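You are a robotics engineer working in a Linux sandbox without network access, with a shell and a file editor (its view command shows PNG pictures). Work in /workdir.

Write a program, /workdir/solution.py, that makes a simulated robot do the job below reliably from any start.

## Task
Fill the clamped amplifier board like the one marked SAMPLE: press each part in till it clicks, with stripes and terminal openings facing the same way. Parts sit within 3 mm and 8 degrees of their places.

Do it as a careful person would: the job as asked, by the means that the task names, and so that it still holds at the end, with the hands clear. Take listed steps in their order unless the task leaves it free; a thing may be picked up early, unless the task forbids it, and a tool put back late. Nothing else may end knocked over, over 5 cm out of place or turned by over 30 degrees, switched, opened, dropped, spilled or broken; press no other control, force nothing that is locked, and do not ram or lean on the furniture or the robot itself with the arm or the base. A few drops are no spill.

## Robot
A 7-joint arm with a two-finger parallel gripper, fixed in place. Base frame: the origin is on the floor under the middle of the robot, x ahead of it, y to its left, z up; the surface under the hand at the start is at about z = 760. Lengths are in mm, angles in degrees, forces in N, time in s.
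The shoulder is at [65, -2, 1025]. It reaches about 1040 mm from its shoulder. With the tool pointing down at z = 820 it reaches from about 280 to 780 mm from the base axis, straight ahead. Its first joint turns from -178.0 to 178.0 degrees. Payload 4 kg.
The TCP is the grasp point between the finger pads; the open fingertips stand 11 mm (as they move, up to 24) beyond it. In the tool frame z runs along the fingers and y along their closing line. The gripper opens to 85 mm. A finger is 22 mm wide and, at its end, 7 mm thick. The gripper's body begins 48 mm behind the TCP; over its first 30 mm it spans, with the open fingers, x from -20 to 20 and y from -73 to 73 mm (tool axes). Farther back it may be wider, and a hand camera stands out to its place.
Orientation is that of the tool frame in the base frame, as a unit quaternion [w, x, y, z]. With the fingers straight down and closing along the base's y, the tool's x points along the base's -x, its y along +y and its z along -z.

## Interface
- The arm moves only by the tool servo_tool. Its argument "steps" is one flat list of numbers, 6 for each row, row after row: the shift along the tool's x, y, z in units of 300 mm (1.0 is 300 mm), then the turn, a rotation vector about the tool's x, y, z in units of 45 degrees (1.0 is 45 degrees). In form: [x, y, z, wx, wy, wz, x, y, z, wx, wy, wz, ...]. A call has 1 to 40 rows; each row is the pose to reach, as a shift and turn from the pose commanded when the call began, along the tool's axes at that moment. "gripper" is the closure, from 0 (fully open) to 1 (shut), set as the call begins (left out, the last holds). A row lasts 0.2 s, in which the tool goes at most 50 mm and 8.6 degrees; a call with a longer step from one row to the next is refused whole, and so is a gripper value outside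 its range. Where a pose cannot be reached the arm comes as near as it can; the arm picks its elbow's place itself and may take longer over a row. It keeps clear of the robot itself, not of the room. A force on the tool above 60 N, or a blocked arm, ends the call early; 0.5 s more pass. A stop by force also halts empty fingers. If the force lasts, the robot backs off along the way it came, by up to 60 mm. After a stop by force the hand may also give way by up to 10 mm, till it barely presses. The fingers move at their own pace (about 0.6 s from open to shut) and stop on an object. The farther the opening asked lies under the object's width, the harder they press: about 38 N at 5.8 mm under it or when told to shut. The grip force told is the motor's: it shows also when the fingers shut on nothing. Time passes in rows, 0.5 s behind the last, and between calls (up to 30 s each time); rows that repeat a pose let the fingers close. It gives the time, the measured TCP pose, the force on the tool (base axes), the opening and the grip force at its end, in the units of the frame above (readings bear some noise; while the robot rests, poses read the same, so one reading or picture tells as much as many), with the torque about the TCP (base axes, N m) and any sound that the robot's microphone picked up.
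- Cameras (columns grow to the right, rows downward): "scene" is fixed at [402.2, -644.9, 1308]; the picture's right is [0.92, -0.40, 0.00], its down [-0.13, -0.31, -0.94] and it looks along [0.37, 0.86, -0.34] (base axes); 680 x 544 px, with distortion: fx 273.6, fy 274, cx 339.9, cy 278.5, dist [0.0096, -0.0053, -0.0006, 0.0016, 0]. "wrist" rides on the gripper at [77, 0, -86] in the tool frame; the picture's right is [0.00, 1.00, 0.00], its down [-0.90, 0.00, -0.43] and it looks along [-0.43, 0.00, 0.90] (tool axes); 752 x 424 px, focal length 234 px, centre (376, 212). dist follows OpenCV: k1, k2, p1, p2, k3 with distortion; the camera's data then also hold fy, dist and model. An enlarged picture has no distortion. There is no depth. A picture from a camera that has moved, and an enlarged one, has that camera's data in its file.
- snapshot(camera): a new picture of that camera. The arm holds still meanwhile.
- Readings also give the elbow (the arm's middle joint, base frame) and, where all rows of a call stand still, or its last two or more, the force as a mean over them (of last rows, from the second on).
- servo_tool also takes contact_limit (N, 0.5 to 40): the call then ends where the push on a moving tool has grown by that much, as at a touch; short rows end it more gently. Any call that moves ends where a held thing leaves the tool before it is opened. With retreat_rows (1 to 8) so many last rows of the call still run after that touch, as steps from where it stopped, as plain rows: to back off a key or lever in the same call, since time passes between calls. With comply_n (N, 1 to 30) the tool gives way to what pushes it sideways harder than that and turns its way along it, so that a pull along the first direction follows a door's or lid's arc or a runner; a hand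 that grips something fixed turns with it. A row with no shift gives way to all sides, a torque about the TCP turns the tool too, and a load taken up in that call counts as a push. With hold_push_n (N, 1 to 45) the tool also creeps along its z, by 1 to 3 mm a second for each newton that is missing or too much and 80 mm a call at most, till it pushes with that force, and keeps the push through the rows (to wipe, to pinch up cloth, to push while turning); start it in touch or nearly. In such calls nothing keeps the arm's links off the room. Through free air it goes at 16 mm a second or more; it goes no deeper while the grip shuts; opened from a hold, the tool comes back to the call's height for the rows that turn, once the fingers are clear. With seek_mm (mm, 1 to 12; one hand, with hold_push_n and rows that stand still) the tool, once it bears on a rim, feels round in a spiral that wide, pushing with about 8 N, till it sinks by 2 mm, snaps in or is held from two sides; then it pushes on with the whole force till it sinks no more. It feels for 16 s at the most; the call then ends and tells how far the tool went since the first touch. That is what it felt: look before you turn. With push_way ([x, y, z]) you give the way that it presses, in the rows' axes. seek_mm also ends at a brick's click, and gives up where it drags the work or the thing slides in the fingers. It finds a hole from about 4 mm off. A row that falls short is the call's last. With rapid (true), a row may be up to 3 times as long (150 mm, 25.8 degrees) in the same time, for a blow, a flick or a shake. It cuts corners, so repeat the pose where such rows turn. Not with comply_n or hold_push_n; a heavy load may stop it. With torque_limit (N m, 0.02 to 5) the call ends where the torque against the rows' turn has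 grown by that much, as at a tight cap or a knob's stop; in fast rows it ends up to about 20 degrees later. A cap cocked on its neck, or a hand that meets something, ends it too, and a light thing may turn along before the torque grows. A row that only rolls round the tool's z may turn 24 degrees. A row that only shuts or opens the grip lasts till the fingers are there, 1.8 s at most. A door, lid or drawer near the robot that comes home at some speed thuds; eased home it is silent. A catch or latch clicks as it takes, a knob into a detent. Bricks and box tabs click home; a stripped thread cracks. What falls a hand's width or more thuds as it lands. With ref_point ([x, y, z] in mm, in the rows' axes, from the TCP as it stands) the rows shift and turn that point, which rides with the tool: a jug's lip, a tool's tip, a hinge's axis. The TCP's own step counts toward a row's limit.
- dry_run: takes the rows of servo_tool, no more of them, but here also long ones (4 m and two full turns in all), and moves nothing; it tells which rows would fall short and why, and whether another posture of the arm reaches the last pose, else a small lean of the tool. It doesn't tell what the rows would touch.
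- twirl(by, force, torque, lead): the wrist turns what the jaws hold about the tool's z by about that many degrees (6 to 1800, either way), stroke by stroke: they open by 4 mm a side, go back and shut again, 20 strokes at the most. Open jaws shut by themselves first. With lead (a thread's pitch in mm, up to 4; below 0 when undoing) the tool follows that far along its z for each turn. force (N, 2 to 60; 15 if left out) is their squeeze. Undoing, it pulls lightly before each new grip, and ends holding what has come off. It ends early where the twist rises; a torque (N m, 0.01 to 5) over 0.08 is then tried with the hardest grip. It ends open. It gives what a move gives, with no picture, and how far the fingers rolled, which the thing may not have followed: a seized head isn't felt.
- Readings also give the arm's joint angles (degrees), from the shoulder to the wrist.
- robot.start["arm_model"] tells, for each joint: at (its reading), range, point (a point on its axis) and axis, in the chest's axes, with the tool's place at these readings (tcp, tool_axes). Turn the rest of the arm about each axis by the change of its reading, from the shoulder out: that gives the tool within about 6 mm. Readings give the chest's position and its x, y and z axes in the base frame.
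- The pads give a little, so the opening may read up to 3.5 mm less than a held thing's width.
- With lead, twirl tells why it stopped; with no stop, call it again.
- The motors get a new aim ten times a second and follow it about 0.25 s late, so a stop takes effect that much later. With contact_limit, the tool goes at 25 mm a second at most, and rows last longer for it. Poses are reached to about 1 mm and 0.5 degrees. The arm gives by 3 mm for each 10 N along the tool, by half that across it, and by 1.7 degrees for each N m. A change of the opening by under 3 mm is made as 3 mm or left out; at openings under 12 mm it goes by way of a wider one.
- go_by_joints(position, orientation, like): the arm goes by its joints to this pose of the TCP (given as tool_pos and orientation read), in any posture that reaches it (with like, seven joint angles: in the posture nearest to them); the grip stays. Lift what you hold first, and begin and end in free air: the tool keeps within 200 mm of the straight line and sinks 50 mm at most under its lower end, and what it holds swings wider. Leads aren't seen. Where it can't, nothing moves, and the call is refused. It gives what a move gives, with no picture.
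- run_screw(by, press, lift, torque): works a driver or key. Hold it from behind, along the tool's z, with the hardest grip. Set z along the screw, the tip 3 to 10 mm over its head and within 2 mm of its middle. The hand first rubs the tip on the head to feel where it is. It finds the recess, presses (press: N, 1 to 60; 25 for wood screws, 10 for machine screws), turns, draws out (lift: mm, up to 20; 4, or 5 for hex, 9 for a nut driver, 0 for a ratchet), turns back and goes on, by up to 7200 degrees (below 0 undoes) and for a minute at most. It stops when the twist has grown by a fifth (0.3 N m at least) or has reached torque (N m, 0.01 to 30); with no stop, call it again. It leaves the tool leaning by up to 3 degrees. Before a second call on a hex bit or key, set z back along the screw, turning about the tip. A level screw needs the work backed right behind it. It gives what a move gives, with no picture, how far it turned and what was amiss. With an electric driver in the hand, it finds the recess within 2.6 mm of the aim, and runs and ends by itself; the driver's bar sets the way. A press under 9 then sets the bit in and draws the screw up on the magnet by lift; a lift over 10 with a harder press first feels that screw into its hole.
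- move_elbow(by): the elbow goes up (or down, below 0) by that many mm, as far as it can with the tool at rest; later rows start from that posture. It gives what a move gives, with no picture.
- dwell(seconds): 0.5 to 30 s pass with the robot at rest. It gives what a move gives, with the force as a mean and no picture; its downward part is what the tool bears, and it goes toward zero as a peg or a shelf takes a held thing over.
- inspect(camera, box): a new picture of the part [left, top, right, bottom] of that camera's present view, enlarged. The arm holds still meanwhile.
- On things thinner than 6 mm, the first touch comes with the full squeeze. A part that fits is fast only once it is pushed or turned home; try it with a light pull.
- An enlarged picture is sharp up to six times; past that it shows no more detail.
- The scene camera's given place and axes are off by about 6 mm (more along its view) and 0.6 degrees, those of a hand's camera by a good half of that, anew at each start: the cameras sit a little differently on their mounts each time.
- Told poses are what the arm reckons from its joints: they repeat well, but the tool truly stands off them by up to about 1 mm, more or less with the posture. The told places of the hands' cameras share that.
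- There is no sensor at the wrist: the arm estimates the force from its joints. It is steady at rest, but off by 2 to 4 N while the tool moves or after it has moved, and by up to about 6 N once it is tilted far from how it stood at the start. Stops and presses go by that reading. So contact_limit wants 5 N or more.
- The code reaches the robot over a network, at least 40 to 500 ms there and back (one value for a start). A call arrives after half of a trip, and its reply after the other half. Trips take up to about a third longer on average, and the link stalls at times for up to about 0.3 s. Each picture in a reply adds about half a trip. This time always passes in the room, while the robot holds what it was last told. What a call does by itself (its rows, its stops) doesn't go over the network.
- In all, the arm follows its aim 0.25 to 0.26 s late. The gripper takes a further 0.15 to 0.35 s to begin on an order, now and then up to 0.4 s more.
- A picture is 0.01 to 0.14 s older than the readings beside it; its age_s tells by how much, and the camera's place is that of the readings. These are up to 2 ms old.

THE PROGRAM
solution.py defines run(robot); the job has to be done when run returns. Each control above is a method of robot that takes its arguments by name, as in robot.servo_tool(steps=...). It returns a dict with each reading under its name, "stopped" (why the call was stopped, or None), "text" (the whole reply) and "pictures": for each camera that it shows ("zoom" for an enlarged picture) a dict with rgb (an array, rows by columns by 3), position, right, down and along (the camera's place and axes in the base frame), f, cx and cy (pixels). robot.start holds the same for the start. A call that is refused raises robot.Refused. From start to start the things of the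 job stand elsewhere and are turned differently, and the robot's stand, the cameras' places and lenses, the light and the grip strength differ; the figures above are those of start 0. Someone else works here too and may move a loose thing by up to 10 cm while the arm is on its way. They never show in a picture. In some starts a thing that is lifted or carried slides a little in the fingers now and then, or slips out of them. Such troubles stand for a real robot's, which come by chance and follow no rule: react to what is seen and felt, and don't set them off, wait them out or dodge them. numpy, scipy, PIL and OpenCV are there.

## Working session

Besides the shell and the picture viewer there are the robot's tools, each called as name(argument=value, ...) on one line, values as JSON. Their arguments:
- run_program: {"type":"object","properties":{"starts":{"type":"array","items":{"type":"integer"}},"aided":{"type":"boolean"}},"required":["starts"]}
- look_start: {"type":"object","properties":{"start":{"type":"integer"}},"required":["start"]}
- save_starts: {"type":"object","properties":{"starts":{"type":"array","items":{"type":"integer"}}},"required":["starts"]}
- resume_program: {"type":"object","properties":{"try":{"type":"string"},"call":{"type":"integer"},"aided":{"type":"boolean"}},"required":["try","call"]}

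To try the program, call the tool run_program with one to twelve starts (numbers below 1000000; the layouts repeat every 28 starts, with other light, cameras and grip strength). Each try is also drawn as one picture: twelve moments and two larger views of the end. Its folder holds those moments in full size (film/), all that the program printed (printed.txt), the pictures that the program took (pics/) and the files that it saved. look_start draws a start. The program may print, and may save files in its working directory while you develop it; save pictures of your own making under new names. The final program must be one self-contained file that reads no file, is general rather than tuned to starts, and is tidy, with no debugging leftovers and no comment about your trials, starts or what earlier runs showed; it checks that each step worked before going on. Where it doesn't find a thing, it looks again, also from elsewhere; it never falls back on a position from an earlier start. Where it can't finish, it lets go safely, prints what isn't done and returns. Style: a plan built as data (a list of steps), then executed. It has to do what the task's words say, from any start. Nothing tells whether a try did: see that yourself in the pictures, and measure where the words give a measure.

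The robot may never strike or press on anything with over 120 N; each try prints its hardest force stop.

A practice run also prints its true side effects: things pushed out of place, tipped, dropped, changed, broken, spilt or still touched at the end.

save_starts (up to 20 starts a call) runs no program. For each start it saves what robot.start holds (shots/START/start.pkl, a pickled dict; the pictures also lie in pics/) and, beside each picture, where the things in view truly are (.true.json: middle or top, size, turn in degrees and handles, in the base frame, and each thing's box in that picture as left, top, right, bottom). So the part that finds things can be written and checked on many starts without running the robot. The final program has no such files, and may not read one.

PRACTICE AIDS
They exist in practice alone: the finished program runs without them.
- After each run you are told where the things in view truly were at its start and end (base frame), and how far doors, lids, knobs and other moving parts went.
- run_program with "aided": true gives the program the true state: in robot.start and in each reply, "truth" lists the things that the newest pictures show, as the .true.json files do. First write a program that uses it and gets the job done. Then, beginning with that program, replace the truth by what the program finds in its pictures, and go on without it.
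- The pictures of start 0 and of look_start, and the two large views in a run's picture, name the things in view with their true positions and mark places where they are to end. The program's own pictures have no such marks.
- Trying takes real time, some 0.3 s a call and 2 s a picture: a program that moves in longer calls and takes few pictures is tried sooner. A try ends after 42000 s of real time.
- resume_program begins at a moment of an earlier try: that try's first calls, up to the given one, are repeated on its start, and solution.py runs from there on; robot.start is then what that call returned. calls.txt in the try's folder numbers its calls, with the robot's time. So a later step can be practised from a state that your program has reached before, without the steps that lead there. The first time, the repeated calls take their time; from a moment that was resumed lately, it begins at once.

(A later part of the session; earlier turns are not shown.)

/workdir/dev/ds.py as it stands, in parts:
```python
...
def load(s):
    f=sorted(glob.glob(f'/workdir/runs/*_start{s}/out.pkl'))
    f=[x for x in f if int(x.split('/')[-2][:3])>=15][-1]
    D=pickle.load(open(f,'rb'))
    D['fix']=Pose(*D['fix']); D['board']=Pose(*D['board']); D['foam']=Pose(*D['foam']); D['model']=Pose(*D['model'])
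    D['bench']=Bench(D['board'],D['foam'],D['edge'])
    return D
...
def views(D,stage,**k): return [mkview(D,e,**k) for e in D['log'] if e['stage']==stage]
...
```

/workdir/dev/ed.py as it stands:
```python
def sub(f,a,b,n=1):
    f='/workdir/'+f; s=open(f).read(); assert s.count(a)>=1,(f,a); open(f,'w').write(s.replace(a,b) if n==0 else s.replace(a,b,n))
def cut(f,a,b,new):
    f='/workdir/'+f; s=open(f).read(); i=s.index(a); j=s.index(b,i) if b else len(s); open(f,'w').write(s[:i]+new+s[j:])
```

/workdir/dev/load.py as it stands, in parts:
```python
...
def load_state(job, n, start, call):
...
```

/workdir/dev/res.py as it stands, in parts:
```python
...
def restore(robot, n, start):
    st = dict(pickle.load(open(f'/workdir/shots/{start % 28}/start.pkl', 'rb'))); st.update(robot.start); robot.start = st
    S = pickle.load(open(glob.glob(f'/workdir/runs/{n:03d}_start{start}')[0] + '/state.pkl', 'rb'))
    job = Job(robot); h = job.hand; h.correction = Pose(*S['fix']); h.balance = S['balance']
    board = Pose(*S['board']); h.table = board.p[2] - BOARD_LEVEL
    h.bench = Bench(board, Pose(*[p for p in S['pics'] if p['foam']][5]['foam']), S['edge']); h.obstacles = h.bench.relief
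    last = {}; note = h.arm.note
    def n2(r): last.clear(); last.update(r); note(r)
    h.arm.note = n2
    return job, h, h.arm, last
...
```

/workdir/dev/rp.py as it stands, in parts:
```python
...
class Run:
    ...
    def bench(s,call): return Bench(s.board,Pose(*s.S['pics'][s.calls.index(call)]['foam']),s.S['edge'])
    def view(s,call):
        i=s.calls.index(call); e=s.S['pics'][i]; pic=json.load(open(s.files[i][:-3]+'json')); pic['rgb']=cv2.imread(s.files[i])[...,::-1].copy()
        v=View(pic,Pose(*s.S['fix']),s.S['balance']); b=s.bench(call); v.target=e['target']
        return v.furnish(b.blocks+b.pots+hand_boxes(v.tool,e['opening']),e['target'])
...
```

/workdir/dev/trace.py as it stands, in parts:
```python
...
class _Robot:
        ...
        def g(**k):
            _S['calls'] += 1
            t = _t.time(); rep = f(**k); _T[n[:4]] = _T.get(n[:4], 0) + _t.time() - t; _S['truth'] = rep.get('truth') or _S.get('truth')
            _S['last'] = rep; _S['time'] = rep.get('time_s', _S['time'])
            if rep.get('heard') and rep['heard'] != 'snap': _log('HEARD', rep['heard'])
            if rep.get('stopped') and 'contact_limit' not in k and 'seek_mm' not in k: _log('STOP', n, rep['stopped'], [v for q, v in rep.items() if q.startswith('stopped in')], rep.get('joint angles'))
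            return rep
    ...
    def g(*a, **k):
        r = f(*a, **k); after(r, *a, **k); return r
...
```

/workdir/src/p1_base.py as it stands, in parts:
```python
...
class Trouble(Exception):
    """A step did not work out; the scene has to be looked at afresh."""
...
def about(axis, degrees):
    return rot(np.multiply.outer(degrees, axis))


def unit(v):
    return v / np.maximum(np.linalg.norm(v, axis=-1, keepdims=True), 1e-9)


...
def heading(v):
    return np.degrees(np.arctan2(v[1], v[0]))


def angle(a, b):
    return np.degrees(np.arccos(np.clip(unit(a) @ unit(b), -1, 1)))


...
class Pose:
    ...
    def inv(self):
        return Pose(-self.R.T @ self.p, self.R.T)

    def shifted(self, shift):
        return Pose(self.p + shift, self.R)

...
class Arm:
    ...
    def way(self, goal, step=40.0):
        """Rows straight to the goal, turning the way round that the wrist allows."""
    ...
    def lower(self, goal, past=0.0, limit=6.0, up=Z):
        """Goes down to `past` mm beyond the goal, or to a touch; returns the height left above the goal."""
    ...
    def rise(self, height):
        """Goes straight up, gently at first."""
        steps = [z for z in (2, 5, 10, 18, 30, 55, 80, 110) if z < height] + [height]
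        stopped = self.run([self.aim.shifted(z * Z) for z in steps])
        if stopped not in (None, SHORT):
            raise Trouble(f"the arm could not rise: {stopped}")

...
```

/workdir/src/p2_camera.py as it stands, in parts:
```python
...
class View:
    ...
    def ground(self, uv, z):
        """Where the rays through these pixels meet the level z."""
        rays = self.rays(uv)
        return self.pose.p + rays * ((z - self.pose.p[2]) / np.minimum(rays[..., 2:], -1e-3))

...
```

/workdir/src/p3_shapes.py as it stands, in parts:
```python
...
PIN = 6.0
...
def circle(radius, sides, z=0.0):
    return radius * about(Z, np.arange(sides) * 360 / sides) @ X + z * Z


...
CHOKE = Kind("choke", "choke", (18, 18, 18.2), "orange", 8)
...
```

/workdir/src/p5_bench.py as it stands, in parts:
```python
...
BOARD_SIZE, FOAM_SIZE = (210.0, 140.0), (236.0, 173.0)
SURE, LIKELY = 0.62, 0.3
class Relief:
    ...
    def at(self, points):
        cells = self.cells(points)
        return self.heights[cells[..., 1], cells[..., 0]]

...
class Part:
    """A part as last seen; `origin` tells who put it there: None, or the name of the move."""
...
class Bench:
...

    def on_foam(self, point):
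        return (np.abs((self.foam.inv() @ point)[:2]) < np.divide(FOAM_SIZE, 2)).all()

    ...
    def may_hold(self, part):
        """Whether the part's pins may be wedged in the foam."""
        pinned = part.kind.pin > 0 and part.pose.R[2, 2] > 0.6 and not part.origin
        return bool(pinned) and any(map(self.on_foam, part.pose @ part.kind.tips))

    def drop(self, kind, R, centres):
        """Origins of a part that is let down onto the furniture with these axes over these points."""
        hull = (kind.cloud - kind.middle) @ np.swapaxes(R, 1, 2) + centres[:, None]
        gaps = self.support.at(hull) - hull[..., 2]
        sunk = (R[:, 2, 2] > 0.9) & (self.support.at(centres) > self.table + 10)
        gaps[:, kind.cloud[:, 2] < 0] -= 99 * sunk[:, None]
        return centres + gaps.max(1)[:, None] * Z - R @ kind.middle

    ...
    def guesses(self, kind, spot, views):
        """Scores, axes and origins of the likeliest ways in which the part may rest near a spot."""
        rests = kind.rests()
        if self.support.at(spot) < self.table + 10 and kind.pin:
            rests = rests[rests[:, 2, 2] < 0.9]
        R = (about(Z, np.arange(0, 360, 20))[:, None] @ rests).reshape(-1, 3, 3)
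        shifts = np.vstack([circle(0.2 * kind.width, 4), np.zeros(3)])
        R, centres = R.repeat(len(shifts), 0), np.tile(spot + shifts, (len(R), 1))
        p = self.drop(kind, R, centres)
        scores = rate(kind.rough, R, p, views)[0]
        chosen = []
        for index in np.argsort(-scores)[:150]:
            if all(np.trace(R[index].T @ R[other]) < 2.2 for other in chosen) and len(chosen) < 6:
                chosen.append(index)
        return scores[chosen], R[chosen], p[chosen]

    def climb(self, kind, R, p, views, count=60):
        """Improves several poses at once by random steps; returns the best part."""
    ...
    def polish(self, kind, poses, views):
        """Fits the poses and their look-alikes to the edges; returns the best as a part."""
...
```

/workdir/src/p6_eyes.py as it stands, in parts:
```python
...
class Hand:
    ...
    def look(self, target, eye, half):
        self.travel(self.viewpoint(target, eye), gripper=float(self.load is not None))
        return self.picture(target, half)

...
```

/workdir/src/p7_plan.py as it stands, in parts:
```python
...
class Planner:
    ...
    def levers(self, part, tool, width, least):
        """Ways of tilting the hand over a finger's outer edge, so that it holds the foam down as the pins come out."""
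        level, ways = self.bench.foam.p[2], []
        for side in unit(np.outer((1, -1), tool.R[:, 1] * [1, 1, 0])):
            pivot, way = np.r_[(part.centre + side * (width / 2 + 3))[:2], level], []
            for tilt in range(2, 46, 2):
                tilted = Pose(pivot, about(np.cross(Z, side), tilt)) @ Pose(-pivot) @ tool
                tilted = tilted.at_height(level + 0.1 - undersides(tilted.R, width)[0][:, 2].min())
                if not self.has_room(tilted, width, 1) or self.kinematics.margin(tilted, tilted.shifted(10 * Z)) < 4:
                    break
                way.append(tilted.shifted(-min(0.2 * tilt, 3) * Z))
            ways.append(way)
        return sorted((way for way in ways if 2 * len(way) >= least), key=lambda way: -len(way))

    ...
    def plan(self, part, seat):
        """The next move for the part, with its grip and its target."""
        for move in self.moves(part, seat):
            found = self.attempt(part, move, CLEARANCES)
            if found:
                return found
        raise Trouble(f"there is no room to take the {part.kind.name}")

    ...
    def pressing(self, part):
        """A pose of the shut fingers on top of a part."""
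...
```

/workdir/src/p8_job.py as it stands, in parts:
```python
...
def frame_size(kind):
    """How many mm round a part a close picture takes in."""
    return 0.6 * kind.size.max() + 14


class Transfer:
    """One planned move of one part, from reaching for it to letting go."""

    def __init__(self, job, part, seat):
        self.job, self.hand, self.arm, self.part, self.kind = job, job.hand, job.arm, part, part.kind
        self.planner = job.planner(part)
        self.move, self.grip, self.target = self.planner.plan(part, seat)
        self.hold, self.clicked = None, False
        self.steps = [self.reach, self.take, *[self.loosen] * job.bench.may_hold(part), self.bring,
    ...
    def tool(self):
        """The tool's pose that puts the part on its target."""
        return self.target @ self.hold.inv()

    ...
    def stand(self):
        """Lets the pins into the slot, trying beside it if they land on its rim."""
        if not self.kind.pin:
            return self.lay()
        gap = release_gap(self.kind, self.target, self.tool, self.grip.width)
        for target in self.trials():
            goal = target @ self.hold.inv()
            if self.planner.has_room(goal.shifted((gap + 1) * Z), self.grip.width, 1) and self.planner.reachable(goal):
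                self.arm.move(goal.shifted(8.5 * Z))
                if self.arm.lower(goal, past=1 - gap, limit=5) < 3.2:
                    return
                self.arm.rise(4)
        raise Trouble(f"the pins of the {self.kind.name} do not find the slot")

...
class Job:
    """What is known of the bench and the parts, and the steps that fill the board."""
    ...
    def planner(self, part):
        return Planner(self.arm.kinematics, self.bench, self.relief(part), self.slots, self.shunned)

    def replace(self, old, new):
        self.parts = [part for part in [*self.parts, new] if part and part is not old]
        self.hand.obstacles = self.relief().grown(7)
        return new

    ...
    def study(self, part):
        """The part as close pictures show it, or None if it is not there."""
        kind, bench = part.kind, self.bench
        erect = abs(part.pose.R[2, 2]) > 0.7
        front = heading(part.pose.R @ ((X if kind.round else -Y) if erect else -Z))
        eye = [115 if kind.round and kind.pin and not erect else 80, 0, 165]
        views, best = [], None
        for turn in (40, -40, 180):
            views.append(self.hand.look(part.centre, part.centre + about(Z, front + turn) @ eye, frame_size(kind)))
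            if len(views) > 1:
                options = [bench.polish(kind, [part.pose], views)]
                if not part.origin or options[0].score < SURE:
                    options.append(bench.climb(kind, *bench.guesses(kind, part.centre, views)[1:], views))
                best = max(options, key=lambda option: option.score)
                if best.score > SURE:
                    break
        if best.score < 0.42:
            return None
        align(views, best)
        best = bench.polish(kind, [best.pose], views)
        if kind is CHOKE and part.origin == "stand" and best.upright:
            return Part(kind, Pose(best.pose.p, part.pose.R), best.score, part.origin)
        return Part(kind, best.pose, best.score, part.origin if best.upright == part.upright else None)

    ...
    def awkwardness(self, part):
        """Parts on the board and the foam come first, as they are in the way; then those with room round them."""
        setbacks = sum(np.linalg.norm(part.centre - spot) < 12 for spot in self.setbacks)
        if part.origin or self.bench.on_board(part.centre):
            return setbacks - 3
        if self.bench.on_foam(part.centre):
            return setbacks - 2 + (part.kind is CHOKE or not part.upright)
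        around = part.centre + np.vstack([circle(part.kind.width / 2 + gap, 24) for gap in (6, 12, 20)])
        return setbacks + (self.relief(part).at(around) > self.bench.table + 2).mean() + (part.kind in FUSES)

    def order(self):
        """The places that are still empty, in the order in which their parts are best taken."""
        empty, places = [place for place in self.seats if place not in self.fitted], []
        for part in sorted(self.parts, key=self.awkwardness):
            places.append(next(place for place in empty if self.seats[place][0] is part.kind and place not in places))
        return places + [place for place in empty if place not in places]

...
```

View /workdir/runs/023_start3/shots0.jpg

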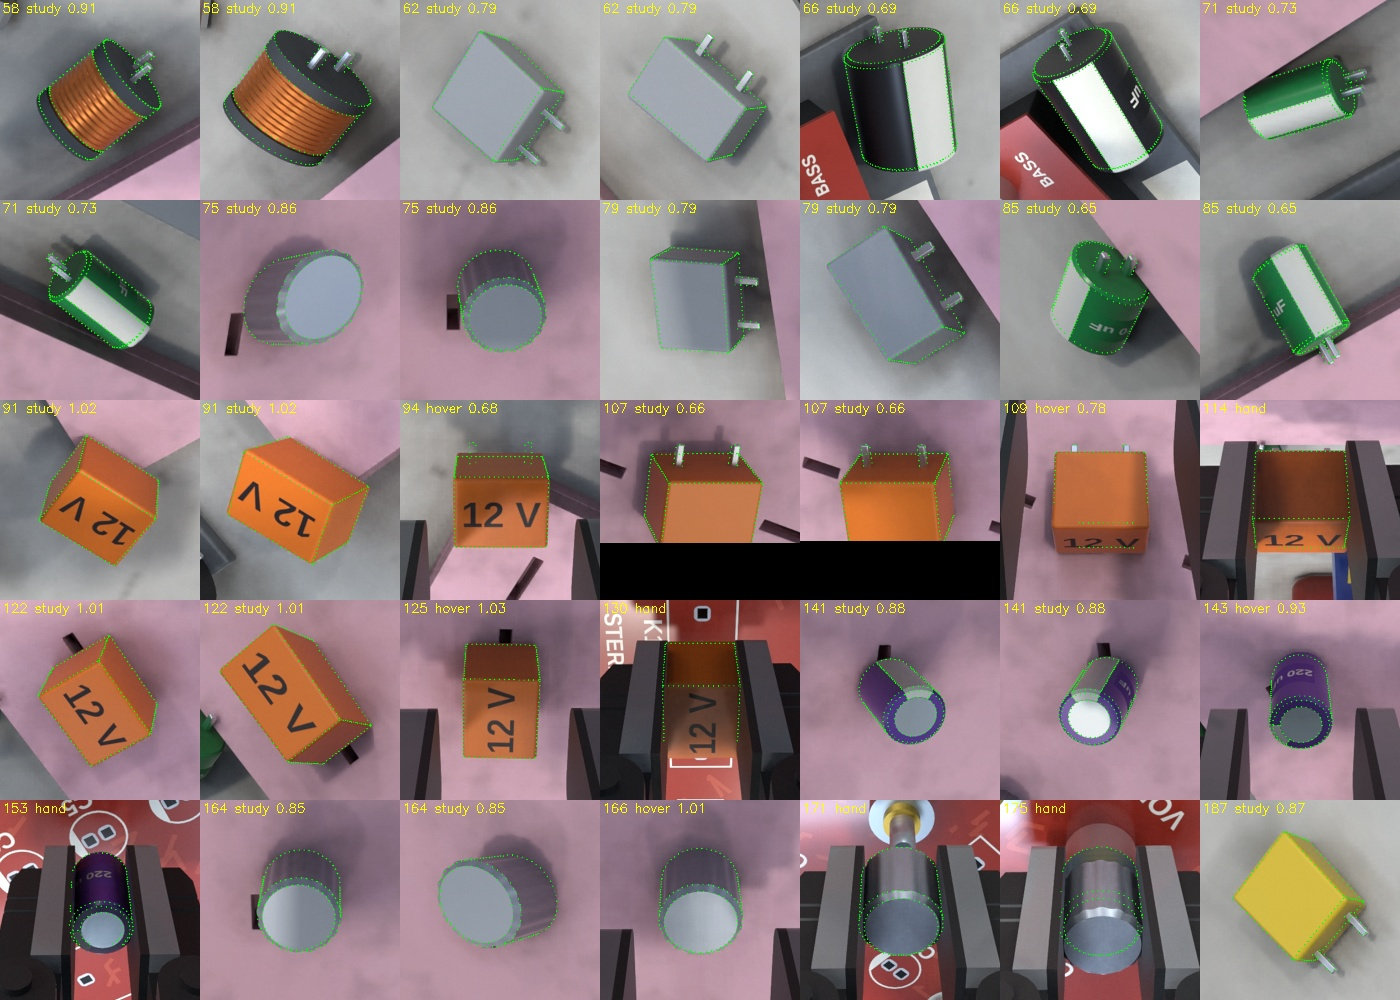

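View /workdir/runs/023_start3/film.png

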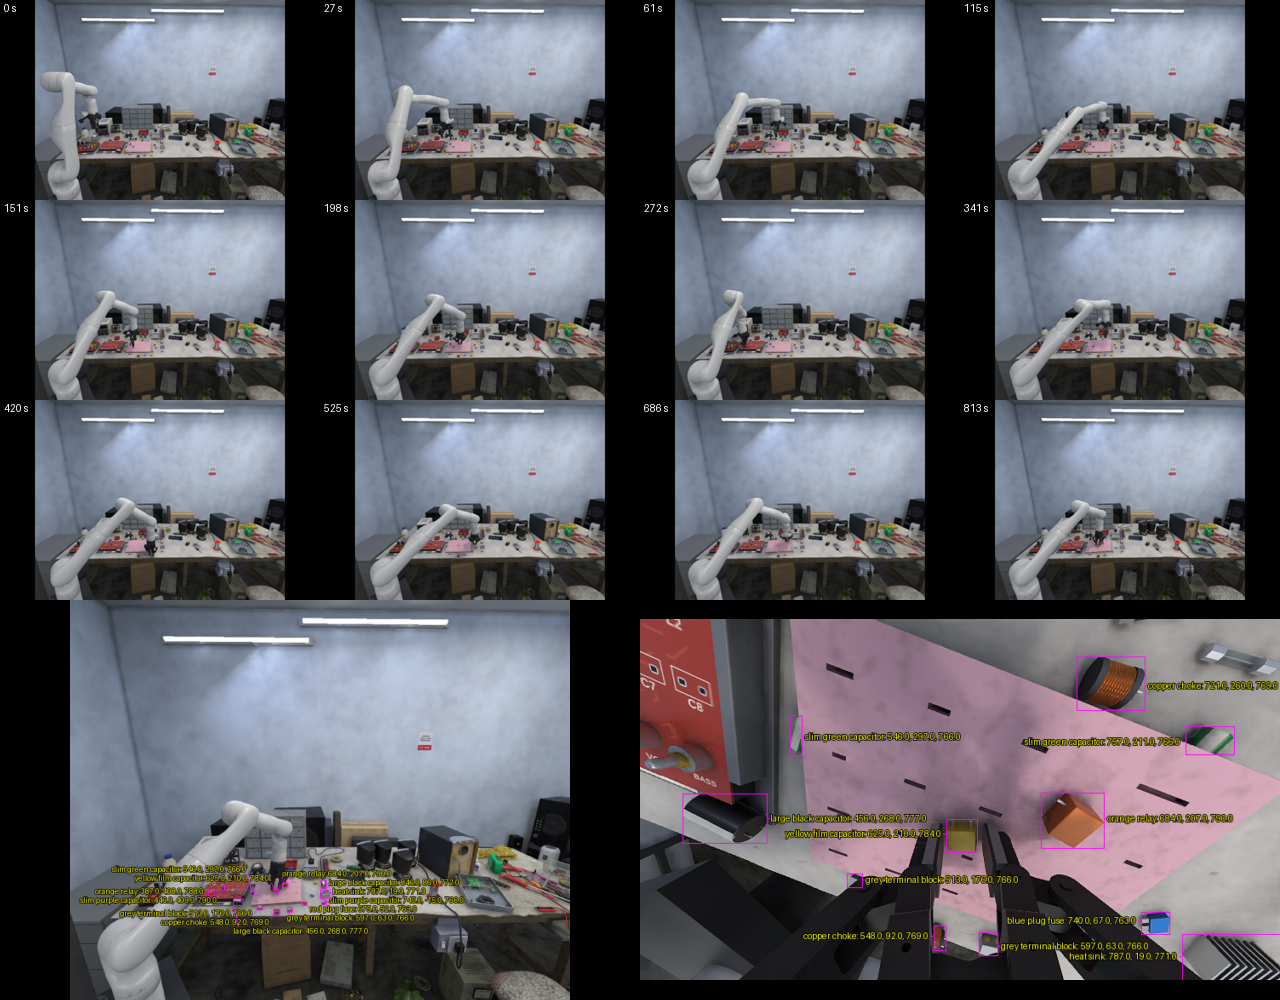

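```bash
cd /workdir; grep -n "foam \[" runs/023_start3/log.txt; cat dev/rp.py dev/load.py dev/resume.sh dev/log.sh dev/shots.py; ls runs/023_start3/pics | head -100 | tr '\n' ' '; sed -n 85,165p runs/023_start3/calls.txt | cut -c1-110
```

```text
11:[87 172s] foam [270.5 -12.6  -7.6] 0.6 slots 12
18:[103 208s] foam [269.9 -11.7  -7.6] 0.1 slots 13
36:[137 290s] foam [269.1 -12.7  -7.6] 0.0 slots 12
48:[160 341s] foam [275.5  -8.   -7.6] 0.0 slots 12
62:[183 399s] foam [274.   -8.8  -7.6] 0.5 slots 14
69:[199 436s] foam [272.6  -7.2  -7.6] 1.4 slots 15
72:[211 466s] foam [273.4  -9.   -7.6] 0.8 slots 14
80:[233 506s] foam [269.8  -8.9  -7.6] 0.6 slots 14
87:[248 537s] foam [272.8  -9.7  -7.6] 1.6 slots 15
94:[266 570s] foam [270.5 -14.1  -7.6] 2.7 slots 15
129:[365 706s] foam [268.8  -9.1  -7.6] 3.9 slots 13
136:[381 734s] foam [269.1  -9.2  -7.6] 4.8 slots 13
138:[388 751s] foam [266.2  -7.3  -7.6] 6.1 slots 13
146:[408 791s] foam [266.6  -7.4  -7.6] 6.0 slots 13
exec(open('/workdir/dev/ds.py').read())
for f in sorted(glob.glob('/workdir/src/p[6-8]*.py')): exec(compile(open(f).read(),f,'exec'))
class Run:
    def __init__(s,n,start=None):
        s.dir=sorted(glob.glob(f'/workdir/runs/{n:03d}_start{start if start is not None else "*"}'))[0]; s.start=int(s.dir.split('start')[-1])
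        s.S=pickle.load(open(s.dir+'/state.pkl','rb')); s.files=sorted(glob.glob(s.dir+'/pics/*_zoom.png'),key=lambda f:int(os.path.basename(f).split('_')[0]))
        s.calls=[p['call'] for p in s.S['pics']]; s.board=Pose(*s.S['board']); s.files=s.files[-len(s.calls):]
        s.kin=Kinematics(pickle.load(open(f'/workdir/shots/{s.start%28}/start.pkl','rb')))
    def bench(s,call): return Bench(s.board,Pose(*s.S['pics'][s.calls.index(call)]['foam']),s.S['edge'])
    def view(s,call):
        i=s.calls.index(call); e=s.S['pics'][i]; pic=json.load(open(s.files[i][:-3]+'json')); pic['rgb']=cv2.imread(s.files[i])[...,::-1].copy()
        v=View(pic,Pose(*s.S['fix']),s.S['balance']); b=s.bench(call); v.target=e['target']
        return v.furnish(b.blocks+b.pots+hand_boxes(v.tool,e['opening']),e['target'])
    def before(s,call,n): return [s.view(c) for c in [c for c in s.calls if c<=call][-n:]]
def ov(view,kind,pose,size=330):
    img = np.clip(view.rgb[..., ::-1], 0, 255).astype('u1').copy()
    e = kind.fine.edges; way = unit(pose.inv() @ view.pose.p - e[:, :3]); sh, _ = edge_sight(e, lambda c: (way * c).sum(1))
    for u, v in view.project(pose @ e[sh, :3]): cv2.circle(img, (int(u), int(v)), 1, (0, 255, 0), -1)
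    c = pose @ kind.middle; u, v = view.project(c); h = (kind.size.max()*.5+9) * view.scale(c)
    return cv2.warpAffine(img, np.array([[size / 2 / h, 0, size / 2 - u * size / 2 / h], [0, size / 2 / h, size / 2 - v * size / 2 / h]]), (size, size))
import glob as _glob, pickle as _pk
def load_state(job, n, start, call):
    d = _glob.glob(f'/workdir/runs/{n:03d}_start{start}')[0]; S = _pk.load(open(d + '/state.pkl', 'rb')); s = S['states'][call]
    K = {k.name: k for k in KINDS}; P = {p.name: p for p in PLACES}; h = job.hand
    h.correction, h.balance = Pose(*S['fix']), S['balance']; board = Pose(*S['board']); h.table = board.p[2] - BOARD_LEVEL
    h.bench = Bench(board, Pose(*s['foam']), S['edge']); pt = lambda t: Part(K[t[0]], Pose(*t[1]), t[2], t[3])
    job.parts = [pt(t) for t in s['parts']]; job.fitted = {P[k]: pt(t) for k, t in s['fitted'].items()}; job.silent = {P[k] for k in s['silent']}
    job.seats = {P[k]: (K[v[0]], Pose(*v[1])) for k, v in s['seats'].items()}; job.slots = s['slots']; job.model = Pose(*s['model'])
    job.clutter = Relief(board, np.load(d + '/' + s['clutter'])['arr_0']); job.arm.bias = s['bias']; job.replace(None, None); job.shunned[:] = [Pose(*p) for p in s.get('shunned', [])]
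#!/bin/bash
# resume.sh RUN START CALL [CAP] [extra python] : builds a solution that continues from a dumped fill state
cd /workdir; cat > /tmp/tail.py <<EOT

CAP = ${4:-6}; _S['calls'] = $3
def _load(job): load_state(job, int('$1'), $2, $3); job.shunned.clear()
Job.measure_bench = _load; Job.read_sample = lambda job: None
_fp = Job.find_parts
def _fp1(job): Job.find_parts = _fp
Job.find_parts = _fp1
_run2 = run
def run(robot):
    st = dict(_pk.load(open('/workdir/shots/$(($2 % 28))/start.pkl', 'rb'))); st.update(robot.start); robot.start = st; _run2(robot)
$5
EOT
dev/build.sh dev/trace.py dev/load.py /tmp/tail.py
#!/bin/bash
# log.sh RUN from to : condensed log
awk -v a=$2 -v b=$3 '{c=substr($1,2)+0; if(c>=a&&c<=b)print}' /workdir/runs/$1*/log.txt | grep -v -e ' foam \[' -e ' took' -e STOP | sed -e 's/ [0-9]*s\]/]/' -e 's/  */ /g' -e 's/\[ /[/g' -e 's/capacitor/cap/' -e 's/terminal block/term/' -e 's/the arm was stopped on its way: //' -e 's/ score / s/' -e 's/ match//' -e 's/ Fz.*//' -e 's/2: it sank.*/sank/' -e '/hover/s/ J .*//' -e 's/lower left/L/' -e 's/ open [0-9.]*//' | cut -c1-135
# usage: shots.py RUN regex lo hi  -> /tmp/g.jpg with crops whose log line matches
import sys,re,glob,cv2,numpy as np
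d=sorted(glob.glob(f'/workdir/runs/{sys.argv[1]}*'))[0]; pat=sys.argv[2]; lo,hi=int(sys.argv[3]),int(sys.argv[4]); i=0; L=[]; C={}
for line in open(d+'/log.txt'):
    n=2 if '] study' in line else 1 if 'hover match' in line or 'in hand match' in line else 0
    c=int(line[1:].split()[0]) if line[0]=='[' else -1
    for k in range(i,i+n):
        if lo<=c<=hi and re.search(pat,line):
            im=C.setdefault(k//35,cv2.imread(f'{d}/shots{k//35}.jpg')); r,q=divmod(k%35,7); L.append(im[200*r:200*r+200,200*q:200*q+200])
    i+=n
L=L[:35]; L+=[0*L[0]]*(-len(L)%7); cv2.imwrite('/tmp/g.jpg',np.vstack([np.hstack(L[i:i+7]) for i in range(0,len(L),7)]))
000_scene.json 000_scene.png 000_wrist.json 000_wrist.png 003_wrist.json 003_wrist.png 005_zoom.json 005_zoom.png 008_zoom.json 008_zoom.png 010_zoom.json 010_zoom.png 013_zoom.json 013_zoom.png 015_zoom.json 015_zoom.png 018_zoom.json 018_zoom.png 020_zoom.json 020_zoom.png 023_zoom.json 023_zoom.png 025_zoom.json 025_zoom.png 027_zoom.json 027_zoom.png 030_zoom.json 030_zoom.png 032_zoom.json 032_zoom.png 035_zoom.json 035_zoom.png 037_zoom.json 037_zoom.png 040_zoom.json 040_zoom.png 042_zoom.json 042_zoom.png 044_zoom.json 044_zoom.png 047_zoom.json 047_zoom.png 049_zoom.json 049_zoom.png 051_zoom.json 051_zoom.png 054_zoom.json 054_zoom.png 056_zoom.json 056_zoom.png 058_zoom.json 058_zoom.png 061_zoom.json 061_zoom.png 063_zoom.json 063_zoom.png 066_zoom.json 066_zoom.png 069_zoom.json 069_zoom.png 071_zoom.json 071_zoom.png 073_zoom.json 073_zoom.png 076_zoom.json 076_zoom.png 078_zoom.json 078_zoom.png 080_zoom.json 080_zoom.png 083_zoom.json 083_zoom.png 087_zoom.json 087_zoom.png 089_zoom.json 089_zoom.png 091_zoom.json 091_zoom.png 094_zoom.json 094_zoom.png 096_zoom.json 096_zoom.png 099_zoom.json 099_zoom.png 101_zoom.json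 101_zoom.png 103_zoom.json 103_zoom.png 106_zoom.json 106_zoom.png 108_zoom.json 108_zoom.png 110_zoom.json 110_zoom.png 114_zoom.json 114_zoom.png 124_zoom.json 124_zoom.png 127_zoom.json 127_zoom.png 85 167.6 s inspect
86 172.4 s servo_tool
87 172.5 s inspect
88 174.8 s servo_tool
89 174.8 s inspect
90 177.0 s servo_tool
91 177.1 s inspect
92 181.2 s move_elbow
93 187.5 s servo_tool
94 187.6 s inspect
95 191.4 s servo_tool
96 192.5 s servo_tool
97 193.7 s servo_tool
98 198.3 s servo_tool
99 201.2 s servo_tool
100 202.3 s servo_tool
101 204.3 s servo_tool
102 207.5 s servo_tool
103 207.6 s inspect
104 209.9 s servo_tool
105 209.9 s inspect
106 212.1 s servo_tool
107 212.2 s inspect
108 216.9 s servo_tool
109 216.9 s inspect
110 220.7 s servo_tool
111 221.8 s servo_tool
112 223.0 s servo_tool
113 231.2 s servo_tool
114 231.3 s inspect
115 232.6 s servo_tool
116 235.2 s servo_tool
117 236.7 s servo_tool
118 238.8 s servo_tool
119 243.6 s servo_tool
120 243.7 s inspect
121 245.9 s servo_tool
122 245.9 s inspect
123 247.5 s move_elbow
124 255.8 s servo_tool
125 255.8 s inspect
126 259.6 s servo_tool
127 260.7 s servo_tool
128 261.9 s servo_tool
129 267.3 s servo_tool
130 267.3 s inspect
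131 268.7 s servo_tool
132 271.6 s servo_tool
133 282.1 s servo_tool
134 283.5 s servo_tool
135 285.5 s servo_tool
136 290.1 s servo_tool
137 290.1 s inspect
138 292.9 s servo_tool
139 292.9 s inspect
140 295.1 s servo_tool
141 295.2 s inspect
142 302.6 s servo_tool
143 302.6 s inspect
144 306.4 s servo_tool
145 307.6 s servo_tool
146 312.6 s servo_tool
147 312.7 s inspect
148 313.9 s servo_tool
149 313.9 s inspect
150 316.2 s servo_tool
151 317.4 s servo_tool
152 324.0 s servo_tool
153 324.1 s inspect
154 325.4 s servo_tool
155 328.6 s servo_tool
156 333.7 s servo_tool
157 334.9 s servo_tool
158 336.8 s servo_tool
159 341.2 s servo_tool
160 341.3 s inspect
161 343.8 s servo_tool
162 343.9 s inspect
163 346.1 s servo_tool
164 346.1 s inspect
165 354.1 s servo_tool
```

```bash
cd /workdir; cat > /tmp/a.py <<'E'
exec(open('/workdir/dev/rp.py').read())
r=Run(23)
L=[np.clip(r.view(c).rgb[...,::-1],0,255).astype('u1') for c in (137,147,149,160)]
L=[cv2.resize(i,(700,395)) for i in L]
cv2.imwrite('/tmp/g.jpg',np.vstack([np.hstack(L[:2]),np.hstack(L[2:])]))
b=r.bench(147)
for c in (143,147,149): v=r.view(c); print(c,(b.foam.inv()@v.tool).p,(b.foam.inv()@v.tool).R[:,2])
E
python3 /tmp/a.py; grep -n "^\[14[0-9] \|^\[15[0-3] " runs/023_start3/log.txt | cut -c1-200
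```

```text
143 [-87.71  19.21  53.84] [-0.01  0.01 -1.  ]
147 [-105.67   27.96   25.11] [ 0.6  -0.33 -0.73]
149 [-105.88   27.8    31.46] [ 0.59 -0.33 -0.73]
37:[141 295s] study purple capacitor at [-88.8  19.   10.4] tilt 1 score 0.88 moved 0.9 3 ERR [ 0.2  0.  -0.7] yaw -0 tilt 0
38:[141 295s] PLAN insert purple capacitor lean 1 w 13.0 open 21.0 merit 0.64
39:[143 303s]   hover match 0.93 shift [-0.1 -0.5 -0. ] J [30. 50.  6. 71. -7. 59. -7.]
40:[144 306s]   lower left 0.6  Fz 2.0 
41:[145 308s]   took 12.8 F [-0.2, -0.4, 2.4]
42:[149 314s]   foam came along False tilt 43 12.8
43:[153 324s]   in hand match shift [ 0.1 -0.   1.6] turn -0.0  ERR [-1.   0.4  2.4] yaw -2 tilt 3
```

View /tmp/g.jpg

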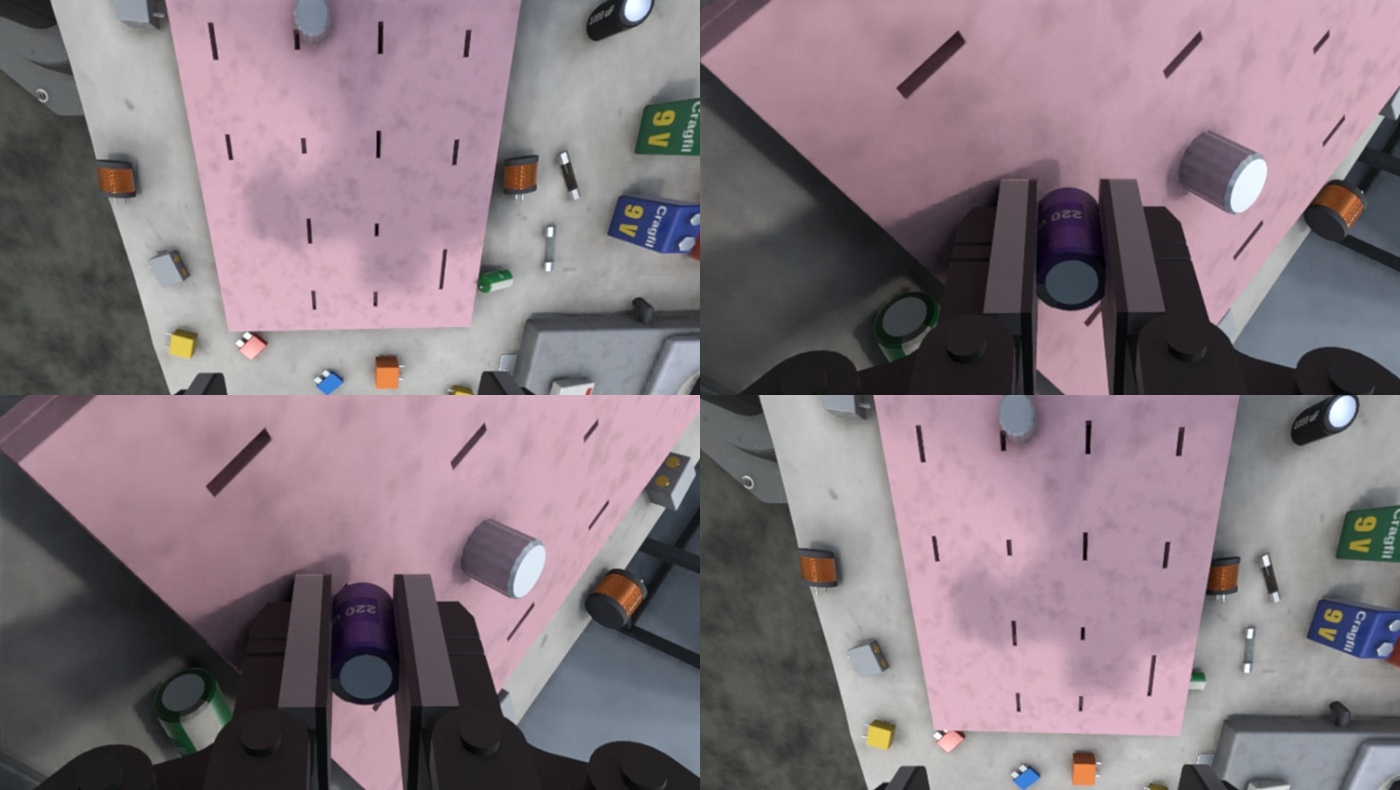

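```bash
cd /workdir
cat dev/ds.py dev/t9.py dev/ed.py; ls runs | tr '\n' ' '; ls /tmp/*.pkl /workdir/*.pkl /workdir/dev/*.pkl /workdir/cache 2>/dev/null; nproc; free -g
```

```text
exec(open('/workdir/dev/ld.py').read())
import os
def load(s):
    f=sorted(glob.glob(f'/workdir/runs/*_start{s}/out.pkl'))
    f=[x for x in f if int(x.split('/')[-2][:3])>=15][-1]
    D=pickle.load(open(f,'rb'))
    D['fix']=Pose(*D['fix']); D['board']=Pose(*D['board']); D['foam']=Pose(*D['foam']); D['model']=Pose(*D['model'])
    D['bench']=Bench(D['board'],D['foam'],D['edge'])
    return D
def mkview(D,e,blocks=(),furn=True):
    told=Pose(*e['tool'])@MOUNT
    pic=dict(rgb=e['rgb'],position=told.p,right=told.R[:,0],down=told.R[:,1],along=told.R[:,2],f=e['f'],cx=e['centre'][0],cy=e['centre'][1])
    v=View(pic,D['fix'],D['balance']); b=D['bench']
    if e['target'] is None: return v
    return v.furnish([*b.blocks,*b.pots,*blocks,*hand_boxes(v.tool,85.)],e['target'])
def views(D,stage,**k): return [mkview(D,e,**k) for e in D['log'] if e['stage']==stage]
def tile(ims,cols,path,scale=1):
    h=max(i.shape[0] for i in ims); w=max(i.shape[1] for i in ims)
    ims=[np.pad(i,((0,h-i.shape[0]),(0,w-i.shape[1]),(0,0))) for i in ims]
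    ims+= [np.zeros_like(ims[0])]*(-len(ims)%cols)
    im=np.vstack([np.hstack(ims[i:i+cols]) for i in range(0,len(ims),cols)])
    cv2.imwrite(path,cv2.resize(im,None,fx=scale,fy=scale,interpolation=cv2.INTER_AREA))
def bgr(v): return np.clip(v.rgb[...,::-1],0,255).astype('u1').copy()
exec(open('/workdir/dev/ld.py').read())
cal=pickle.load(open('/tmp/cal.pkl','rb')); ims=[]
for s,i in ((0,15),(1,11),(2,17),(3,10),(4,10),(5,16)):
    dd=pickle.load(open(f'runs/008_start{s}/out.pkl','rb')); fx=Pose(*cal[s][:2]); b=Pose(*cal[s][2:])
    o=View(dd['views'][0]['cam'],fx)
    P=b@np.array([[x,y,-21.6] for x in range(100,480,6) for y in (-140,-130,-120,-110,90,100,110)]); c=np.median(sample(o.rgb,o.project(P)),0)
    bench=Bench(b,b@Pose([270,-12,0]),-155)
    v=View(dd['views'][i]['cam'],fx,180/c); v.furnish(bench.blocks,b@[270,0,-15])
    t=blur(np.log(v.rgb+12),1.5*v.zoom); bl=t[...,2]-t[...,0]; m=v.bare&(v.backdrop=='table'); print(np.percentile(bl[m],[5,50,95]).round(3))
    bl-=np.median(bl[m])
    ims+=[np.clip(v.rgb[...,::-1],0,255).astype('u1'),cv2.applyColorMap((ramp(bl,-.1,.15)*255).astype('u1'),cv2.COLORMAP_JET)]
mont(ims,'/tmp/m.png',4,.55)
def sub(f,a,b,n=1):
    f='/workdir/'+f; s=open(f).read(); assert s.count(a)>=1,(f,a); open(f,'w').write(s.replace(a,b) if n==0 else s.replace(a,b,n))
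def cut(f,a,b,new):
    f='/workdir/'+f; s=open(f).read(); i=s.index(a); j=s.index(b,i) if b else len(s); open(f,'w').write(s[:i]+new+s[j:])
003_start4 004_start0 005_start0 006_start2 007_start0 007_start5 008_start0 008_start1 008_start2 008_start3 008_start4 008_start5 009_start0 010_start5 011_start5 012_start5 013_start5 014_start5 015_start20 015_start6 016_start6 017_start6 018_start6 019_start6 020_start6 021_start6 022_start6 023_start3 /tmp/S.pkl
/tmp/cal.pkl
/tmp/parts20.pkl
/tmp/parts6.pkl
2
               total        used        free      shared  buff/cache   available
Mem:               3           0           3           0           0           3
Swap:              0           0           0
```

```bash
cd /workdir; cat > /tmp/e.py <<'E'
exec(open('/workdir/dev/ed.py').read())
sub('src/p5_bench.py','''        gaps = self.support.at(hull) - hull[..., 2]
        sunk = (R[:, 2, 2] > 0.9) & (self.support.at(centres) > self.table + 10)
''','''        ground = self.support.at(hull)
        gaps, sunk = ground - hull[..., 2], (R[:, 2, 2] > 0.9) & (ground.max(1) > self.table + 10)
''')
sub('src/p5_bench.py','''        if self.support.at(spot) < self.table + 10 and kind.pin:''','''        if self.support.at(spot + circle(kind.width / 2, 8)).max() < self.table + 10 and kind.pin:''')
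sub('src/p5_bench.py','''        return bool(pinned) and any(map(self.on_foam, part.pose @ part.kind.tips))''','''        return bool(pinned) and any(self.on_foam(tip, 3) for tip in part.pose @ part.kind.tips)''')
sub('src/p5_bench.py','''    def on_foam(self, point):
        return (np.abs((self.foam.inv() @ point)[:2]) < np.divide(FOAM_SIZE, 2)).all()''','''    def on_foam(self, point, rim=0):
        return (np.abs((self.foam.inv() @ point)[:2]) < np.divide(FOAM_SIZE, 2) + rim).all()''')
cut('src/p8_job.py','''        erect = abs(part.pose.R[2, 2]) > 0.7''','''        if best.score < 0.42:''','''        views, best = [], part
        for turn in (40, -40, 180, 90):
            if len(views) < 2 or not shows_pins(best, views):
                eye = viewing_side(best, turn if len(views) < 2 else 0)
            else:
                eye = viewing_side(part, turn)
            views.append(self.hand.look(part.centre, part.centre + eye, frame_size(kind)))
            if len(views) > 1:
                options = [bench.polish(kind, [part.pose], views)]
                if not part.origin or options[0].score < SURE:
                    options.append(bench.climb(kind, *bench.guesses(kind, part.centre, views)[1:], views))
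                best = max(options, key=lambda option: option.score)
                if shows_pins(best, views) and (best.score > SURE or len(views) > 2):
                    break
''')
sub('src/p8_job.py','''class Transfer:''','''def viewing_side(part, turn):
    """From where, relative to a part, the camera best sees its pins or its front."""
    kind, erect = part.kind, abs(part.pose.R[2, 2]) > 0.7
    front = heading(part.pose.R @ ((X if kind.round else -Y) if erect else -Z))
    return about(Z, front + turn) @ [115 if kind.round and kind.pin and not erect else 80, 0, 165]


def shows_pins(part, views):
    """Whether the underside of a lying part is turned toward one of the cameras."""
    underside = -part.pose.R[:, 2]
    return abs(underside[2]) > 0.7 or any(unit(view.pose.p - part.centre) @ underside > 0.1 for view in views)


class Transfer:''')
sub('src/p8_job.py','''                if self.arm.lower(goal, past=1 - gap, limit=5) < 3.2:
                    return
                self.arm.rise(4)
''','''                left = self.arm.lower(goal, past=1 - gap, limit=5)
                if left < 3.2:
                    return
                if left > PIN + 1.5:
                    break
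                self.arm.rise(4)
''')
sub('src/p8_job.py','''        """Parts on the board and the foam come first, as they are in the way; then those with room round them."""
        setbacks = sum(np.linalg.norm(part.centre - spot) < 12 for spot in self.setbacks)
''','''        """Parts on the board and the foam come first, as they are in the way; then those with room round them.

        Wedged parts come last, since freeing them may tip the foam and let its neighbours slip under it.
        """
        setbacks = sum(np.linalg.norm(part.centre - spot) < 12 for spot in self.setbacks)
        if self.bench.may_hold(part):
            return setbacks + 5
''')
sub('src/p8_job.py','''            return setbacks - 2 + (part.kind is CHOKE or not part.upright)''','''            return setbacks - 2 + (not part.upright)''')
sub('src/p7_plan.py','''                way.append(tilted.shifted(-min(0.2 * tilt, 3) * Z))
            ways.append(way)
        return sorted((way for way in ways if 2 * len(way) >= least), key=lambda way: -len(way))''','''                way.append(tilted.shifted(-min(0.4 * tilt, 4) * Z))
            ways.append((len(way) + 0.02 * (self.bench.foam.p - pivot) @ side, way))
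        return [way for _, way in sorted(ways, key=lambda pair: -pair[0]) if 2 * len(way) >= least]''')
E
python3 /tmp/e.py
cat > dev/off.py <<'E'
# offline job from a dumped state
import pickle, glob, os, sys, time
for f in sorted(glob.glob('/workdir/src/p*.py')): exec(compile(open(f).read(), f, 'exec'))
exec(open('/workdir/dev/load.py').read())
np.set_printoptions(suppress=True, linewidth=200, precision=1)
class FakeRobot:
    class Refused(Exception): pass
    def __init__(s, start): s.start = pickle.load(open(f'/workdir/shots/{start % 28}/start.pkl', 'rb'))
def offjob(n, start, call=None):
    job = Job(FakeRobot(start))
    if call is None: call = min(pickle.load(open(glob.glob(f'/workdir/runs/{n:03d}_start{start}')[0] + '/state.pkl', 'rb'))['states'])
    load_state(job, n, start, call); return job
def desc(job, p): return f"{p.kind.name} {(job.bench.foam.inv() @ p.centre).round()} tilt {angle(p.pose.R[:, 2], Z):.0f}"
def dry(job, verbose=True):
    fails = []
    for rnd in range(3):
        fails = []
        for place in job.order():
            kind, seat = job.seats[place]; line = ''
            cands = [p for p in job.parts if p.kind is kind]
            if not cands: fails.append(f'{kind.name} missing'); continue
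            line = desc(job, min(cands, key=job.awkwardness)) + ':'; t0 = time.time()
            try:
                for _ in range(7):
                    part = min((p for p in job.parts if p.kind is kind), key=job.awkwardness); job.setbacks.append(part.centre)
                    move, grip, target = job.planner(part).plan(part, seat); job.setbacks.pop()
                    line += f' {move.name}{"*" * job.bench.may_hold(part)}({angle(grip.tool.R[:, 2], -Z):.0f},{grip.merit:.2f})'
                    moved = Part(kind, target, origin=move.name)
                    if move.name == 'insert': job.fitted[place] = moved; job.replace(part, None); job.planner(moved).pressing(moved); break
                    job.replace(part, moved)
                else: raise Trouble('loop')
            except Trouble as e: line += f' FAIL {e}'; fails.append(line)
            if verbose: print(rnd, place.name, line, f'{time.time() - t0:.0f}s', flush=True)
        if not fails: break
    return fails
E
cat > /tmp/a.py <<'E'
exec(open('/workdir/dev/off.py').read())
job=offjob(23,3); print(sorted(round(l) for _,l in job.slots)); print(dry(job))
E
python3 /tmp/a.py
```

```text
[]
0 VOL knob [-54. -15.   6.] tilt 0: insert(0,0.86) 3s
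0 C7 film capacitor [ 132. -124.   -9.] tilt 90: FAIL there is no room to take the film capacitor 542s
Still running in the background as job /tmp/bash_jobs.1000/549f7f5ff192 (pid 5088).
```

```bash
cd /workdir; kill -- -$(cat /tmp/bash_jobs.1000/549f7f5ff192/pid) 2>/dev/null; cat /tmp/bash_jobs.1000/549f7f5ff192/stdout | tail -5; grep -n "shows_pins" src/p8_job.py; grep -n "0.02 \* (self.bench" src/p7_plan.py; python3 -c "
import pickle
S=pickle.load(open('runs/023_start3/state.pkl','rb'))
for c,s in S['states'].items(): print(c,len(s['slots']),sorted(round(l) for _,l in s['slots']))
"
```

```text
0 VOL knob [-54. -15.   6.] tilt 0: insert(0,0.86) 3s
0 C7 film capacitor [ 132. -124.   -9.] tilt 90: FAIL there is no room to take the film capacitor 542s
0 K1 relay [160.  28.  -6.] tilt 90: FAIL there is no room to take the relay 278s
0 C8 film capacitor [189.  89.  -9.] tilt 90: FAIL there is no room to take the film capacitor 24s
0 L1 choke [  16. -137.   -6.] tilt 90: FAIL there is no room to take the choke 830s
22:def shows_pins(part, views):
267:            if len(views) < 2 or not shows_pins(best, views):
277:                if shows_pins(best, views) and (best.score > SURE or len(views) > 2):
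173:            ways.append((len(way) + 0.02 * (self.bench.foam.p - pivot) @ side, way))
85 0 []
91 12 [8, 8, 11, 13, 13, 13, 14, 14, 15, 15, 16, 16]
107 13 [8, 8, 11, 13, 13, 13, 14, 14, 15, 15, 16, 16, 27]
122 13 [8, 8, 11, 13, 13, 13, 14, 14, 15, 15, 16, 16, 27]
135 13 [8, 8, 11, 13, 13, 13, 14, 14, 15, 15, 16, 16, 27]
141 12 [8, 8, 11, 11, 13, 13, 13, 14, 14, 15, 16, 27]
158 12 [8, 8, 11, 11, 13, 13, 13, 14, 14, 15, 16, 27]
164 12 [8, 8, 11, 12, 13, 14, 14, 14, 14, 15, 16, 29]
177 12 [8, 8, 11, 12, 13, 14, 14, 14, 14, 15, 16, 29]
181 12 [8, 8, 11, 12, 13, 14, 14, 14, 14, 15, 16, 29]
187 14 [8, 8, 8, 8, 12, 13, 14, 14, 14, 14, 15, 15, 16, 16]
209 15 [8, 8, 8, 8, 12, 12, 14, 14, 14, 14, 15, 15, 16, 16, 29]
217 14 [8, 8, 8, 8, 12, 13, 13, 14, 14, 14, 15, 15, 16, 16]
231 14 [8, 8, 8, 8, 12, 13, 13, 14, 14, 14, 15, 15, 16, 16]
237 14 [8, 8, 8, 8, 12, 13, 14, 14, 14, 14, 15, 15, 16, 16]
254 15 [8, 8, 8, 8, 12, 13, 14, 14, 14, 14, 15, 15, 16, 16, 29]
266 15 [8, 8, 8, 8, 12, 13, 14, 14, 14, 14, 15, 15, 16, 16, 29]
363 15 [8, 8, 8, 8, 12, 13, 14, 14, 14, 14, 15, 15, 16, 16, 29]
371 13 [8, 8, 8, 12, 13, 14, 14, 14, 14, 15, 15, 16, 16]
381 13 [8, 8, 8, 8, 12, 13, 14, 14, 14, 15, 15, 16, 16]
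394 13 [8, 8, 8, 8, 12, 13, 14, 14, 14, 14, 15, 15, 16]
406 13 [8, 8, 8, 8, 12, 13, 14, 14, 14, 14, 15, 15, 16]
414 13 [8, 8, 8, 8, 12, 13, 14, 14, 14, 14, 15, 15, 16]
```

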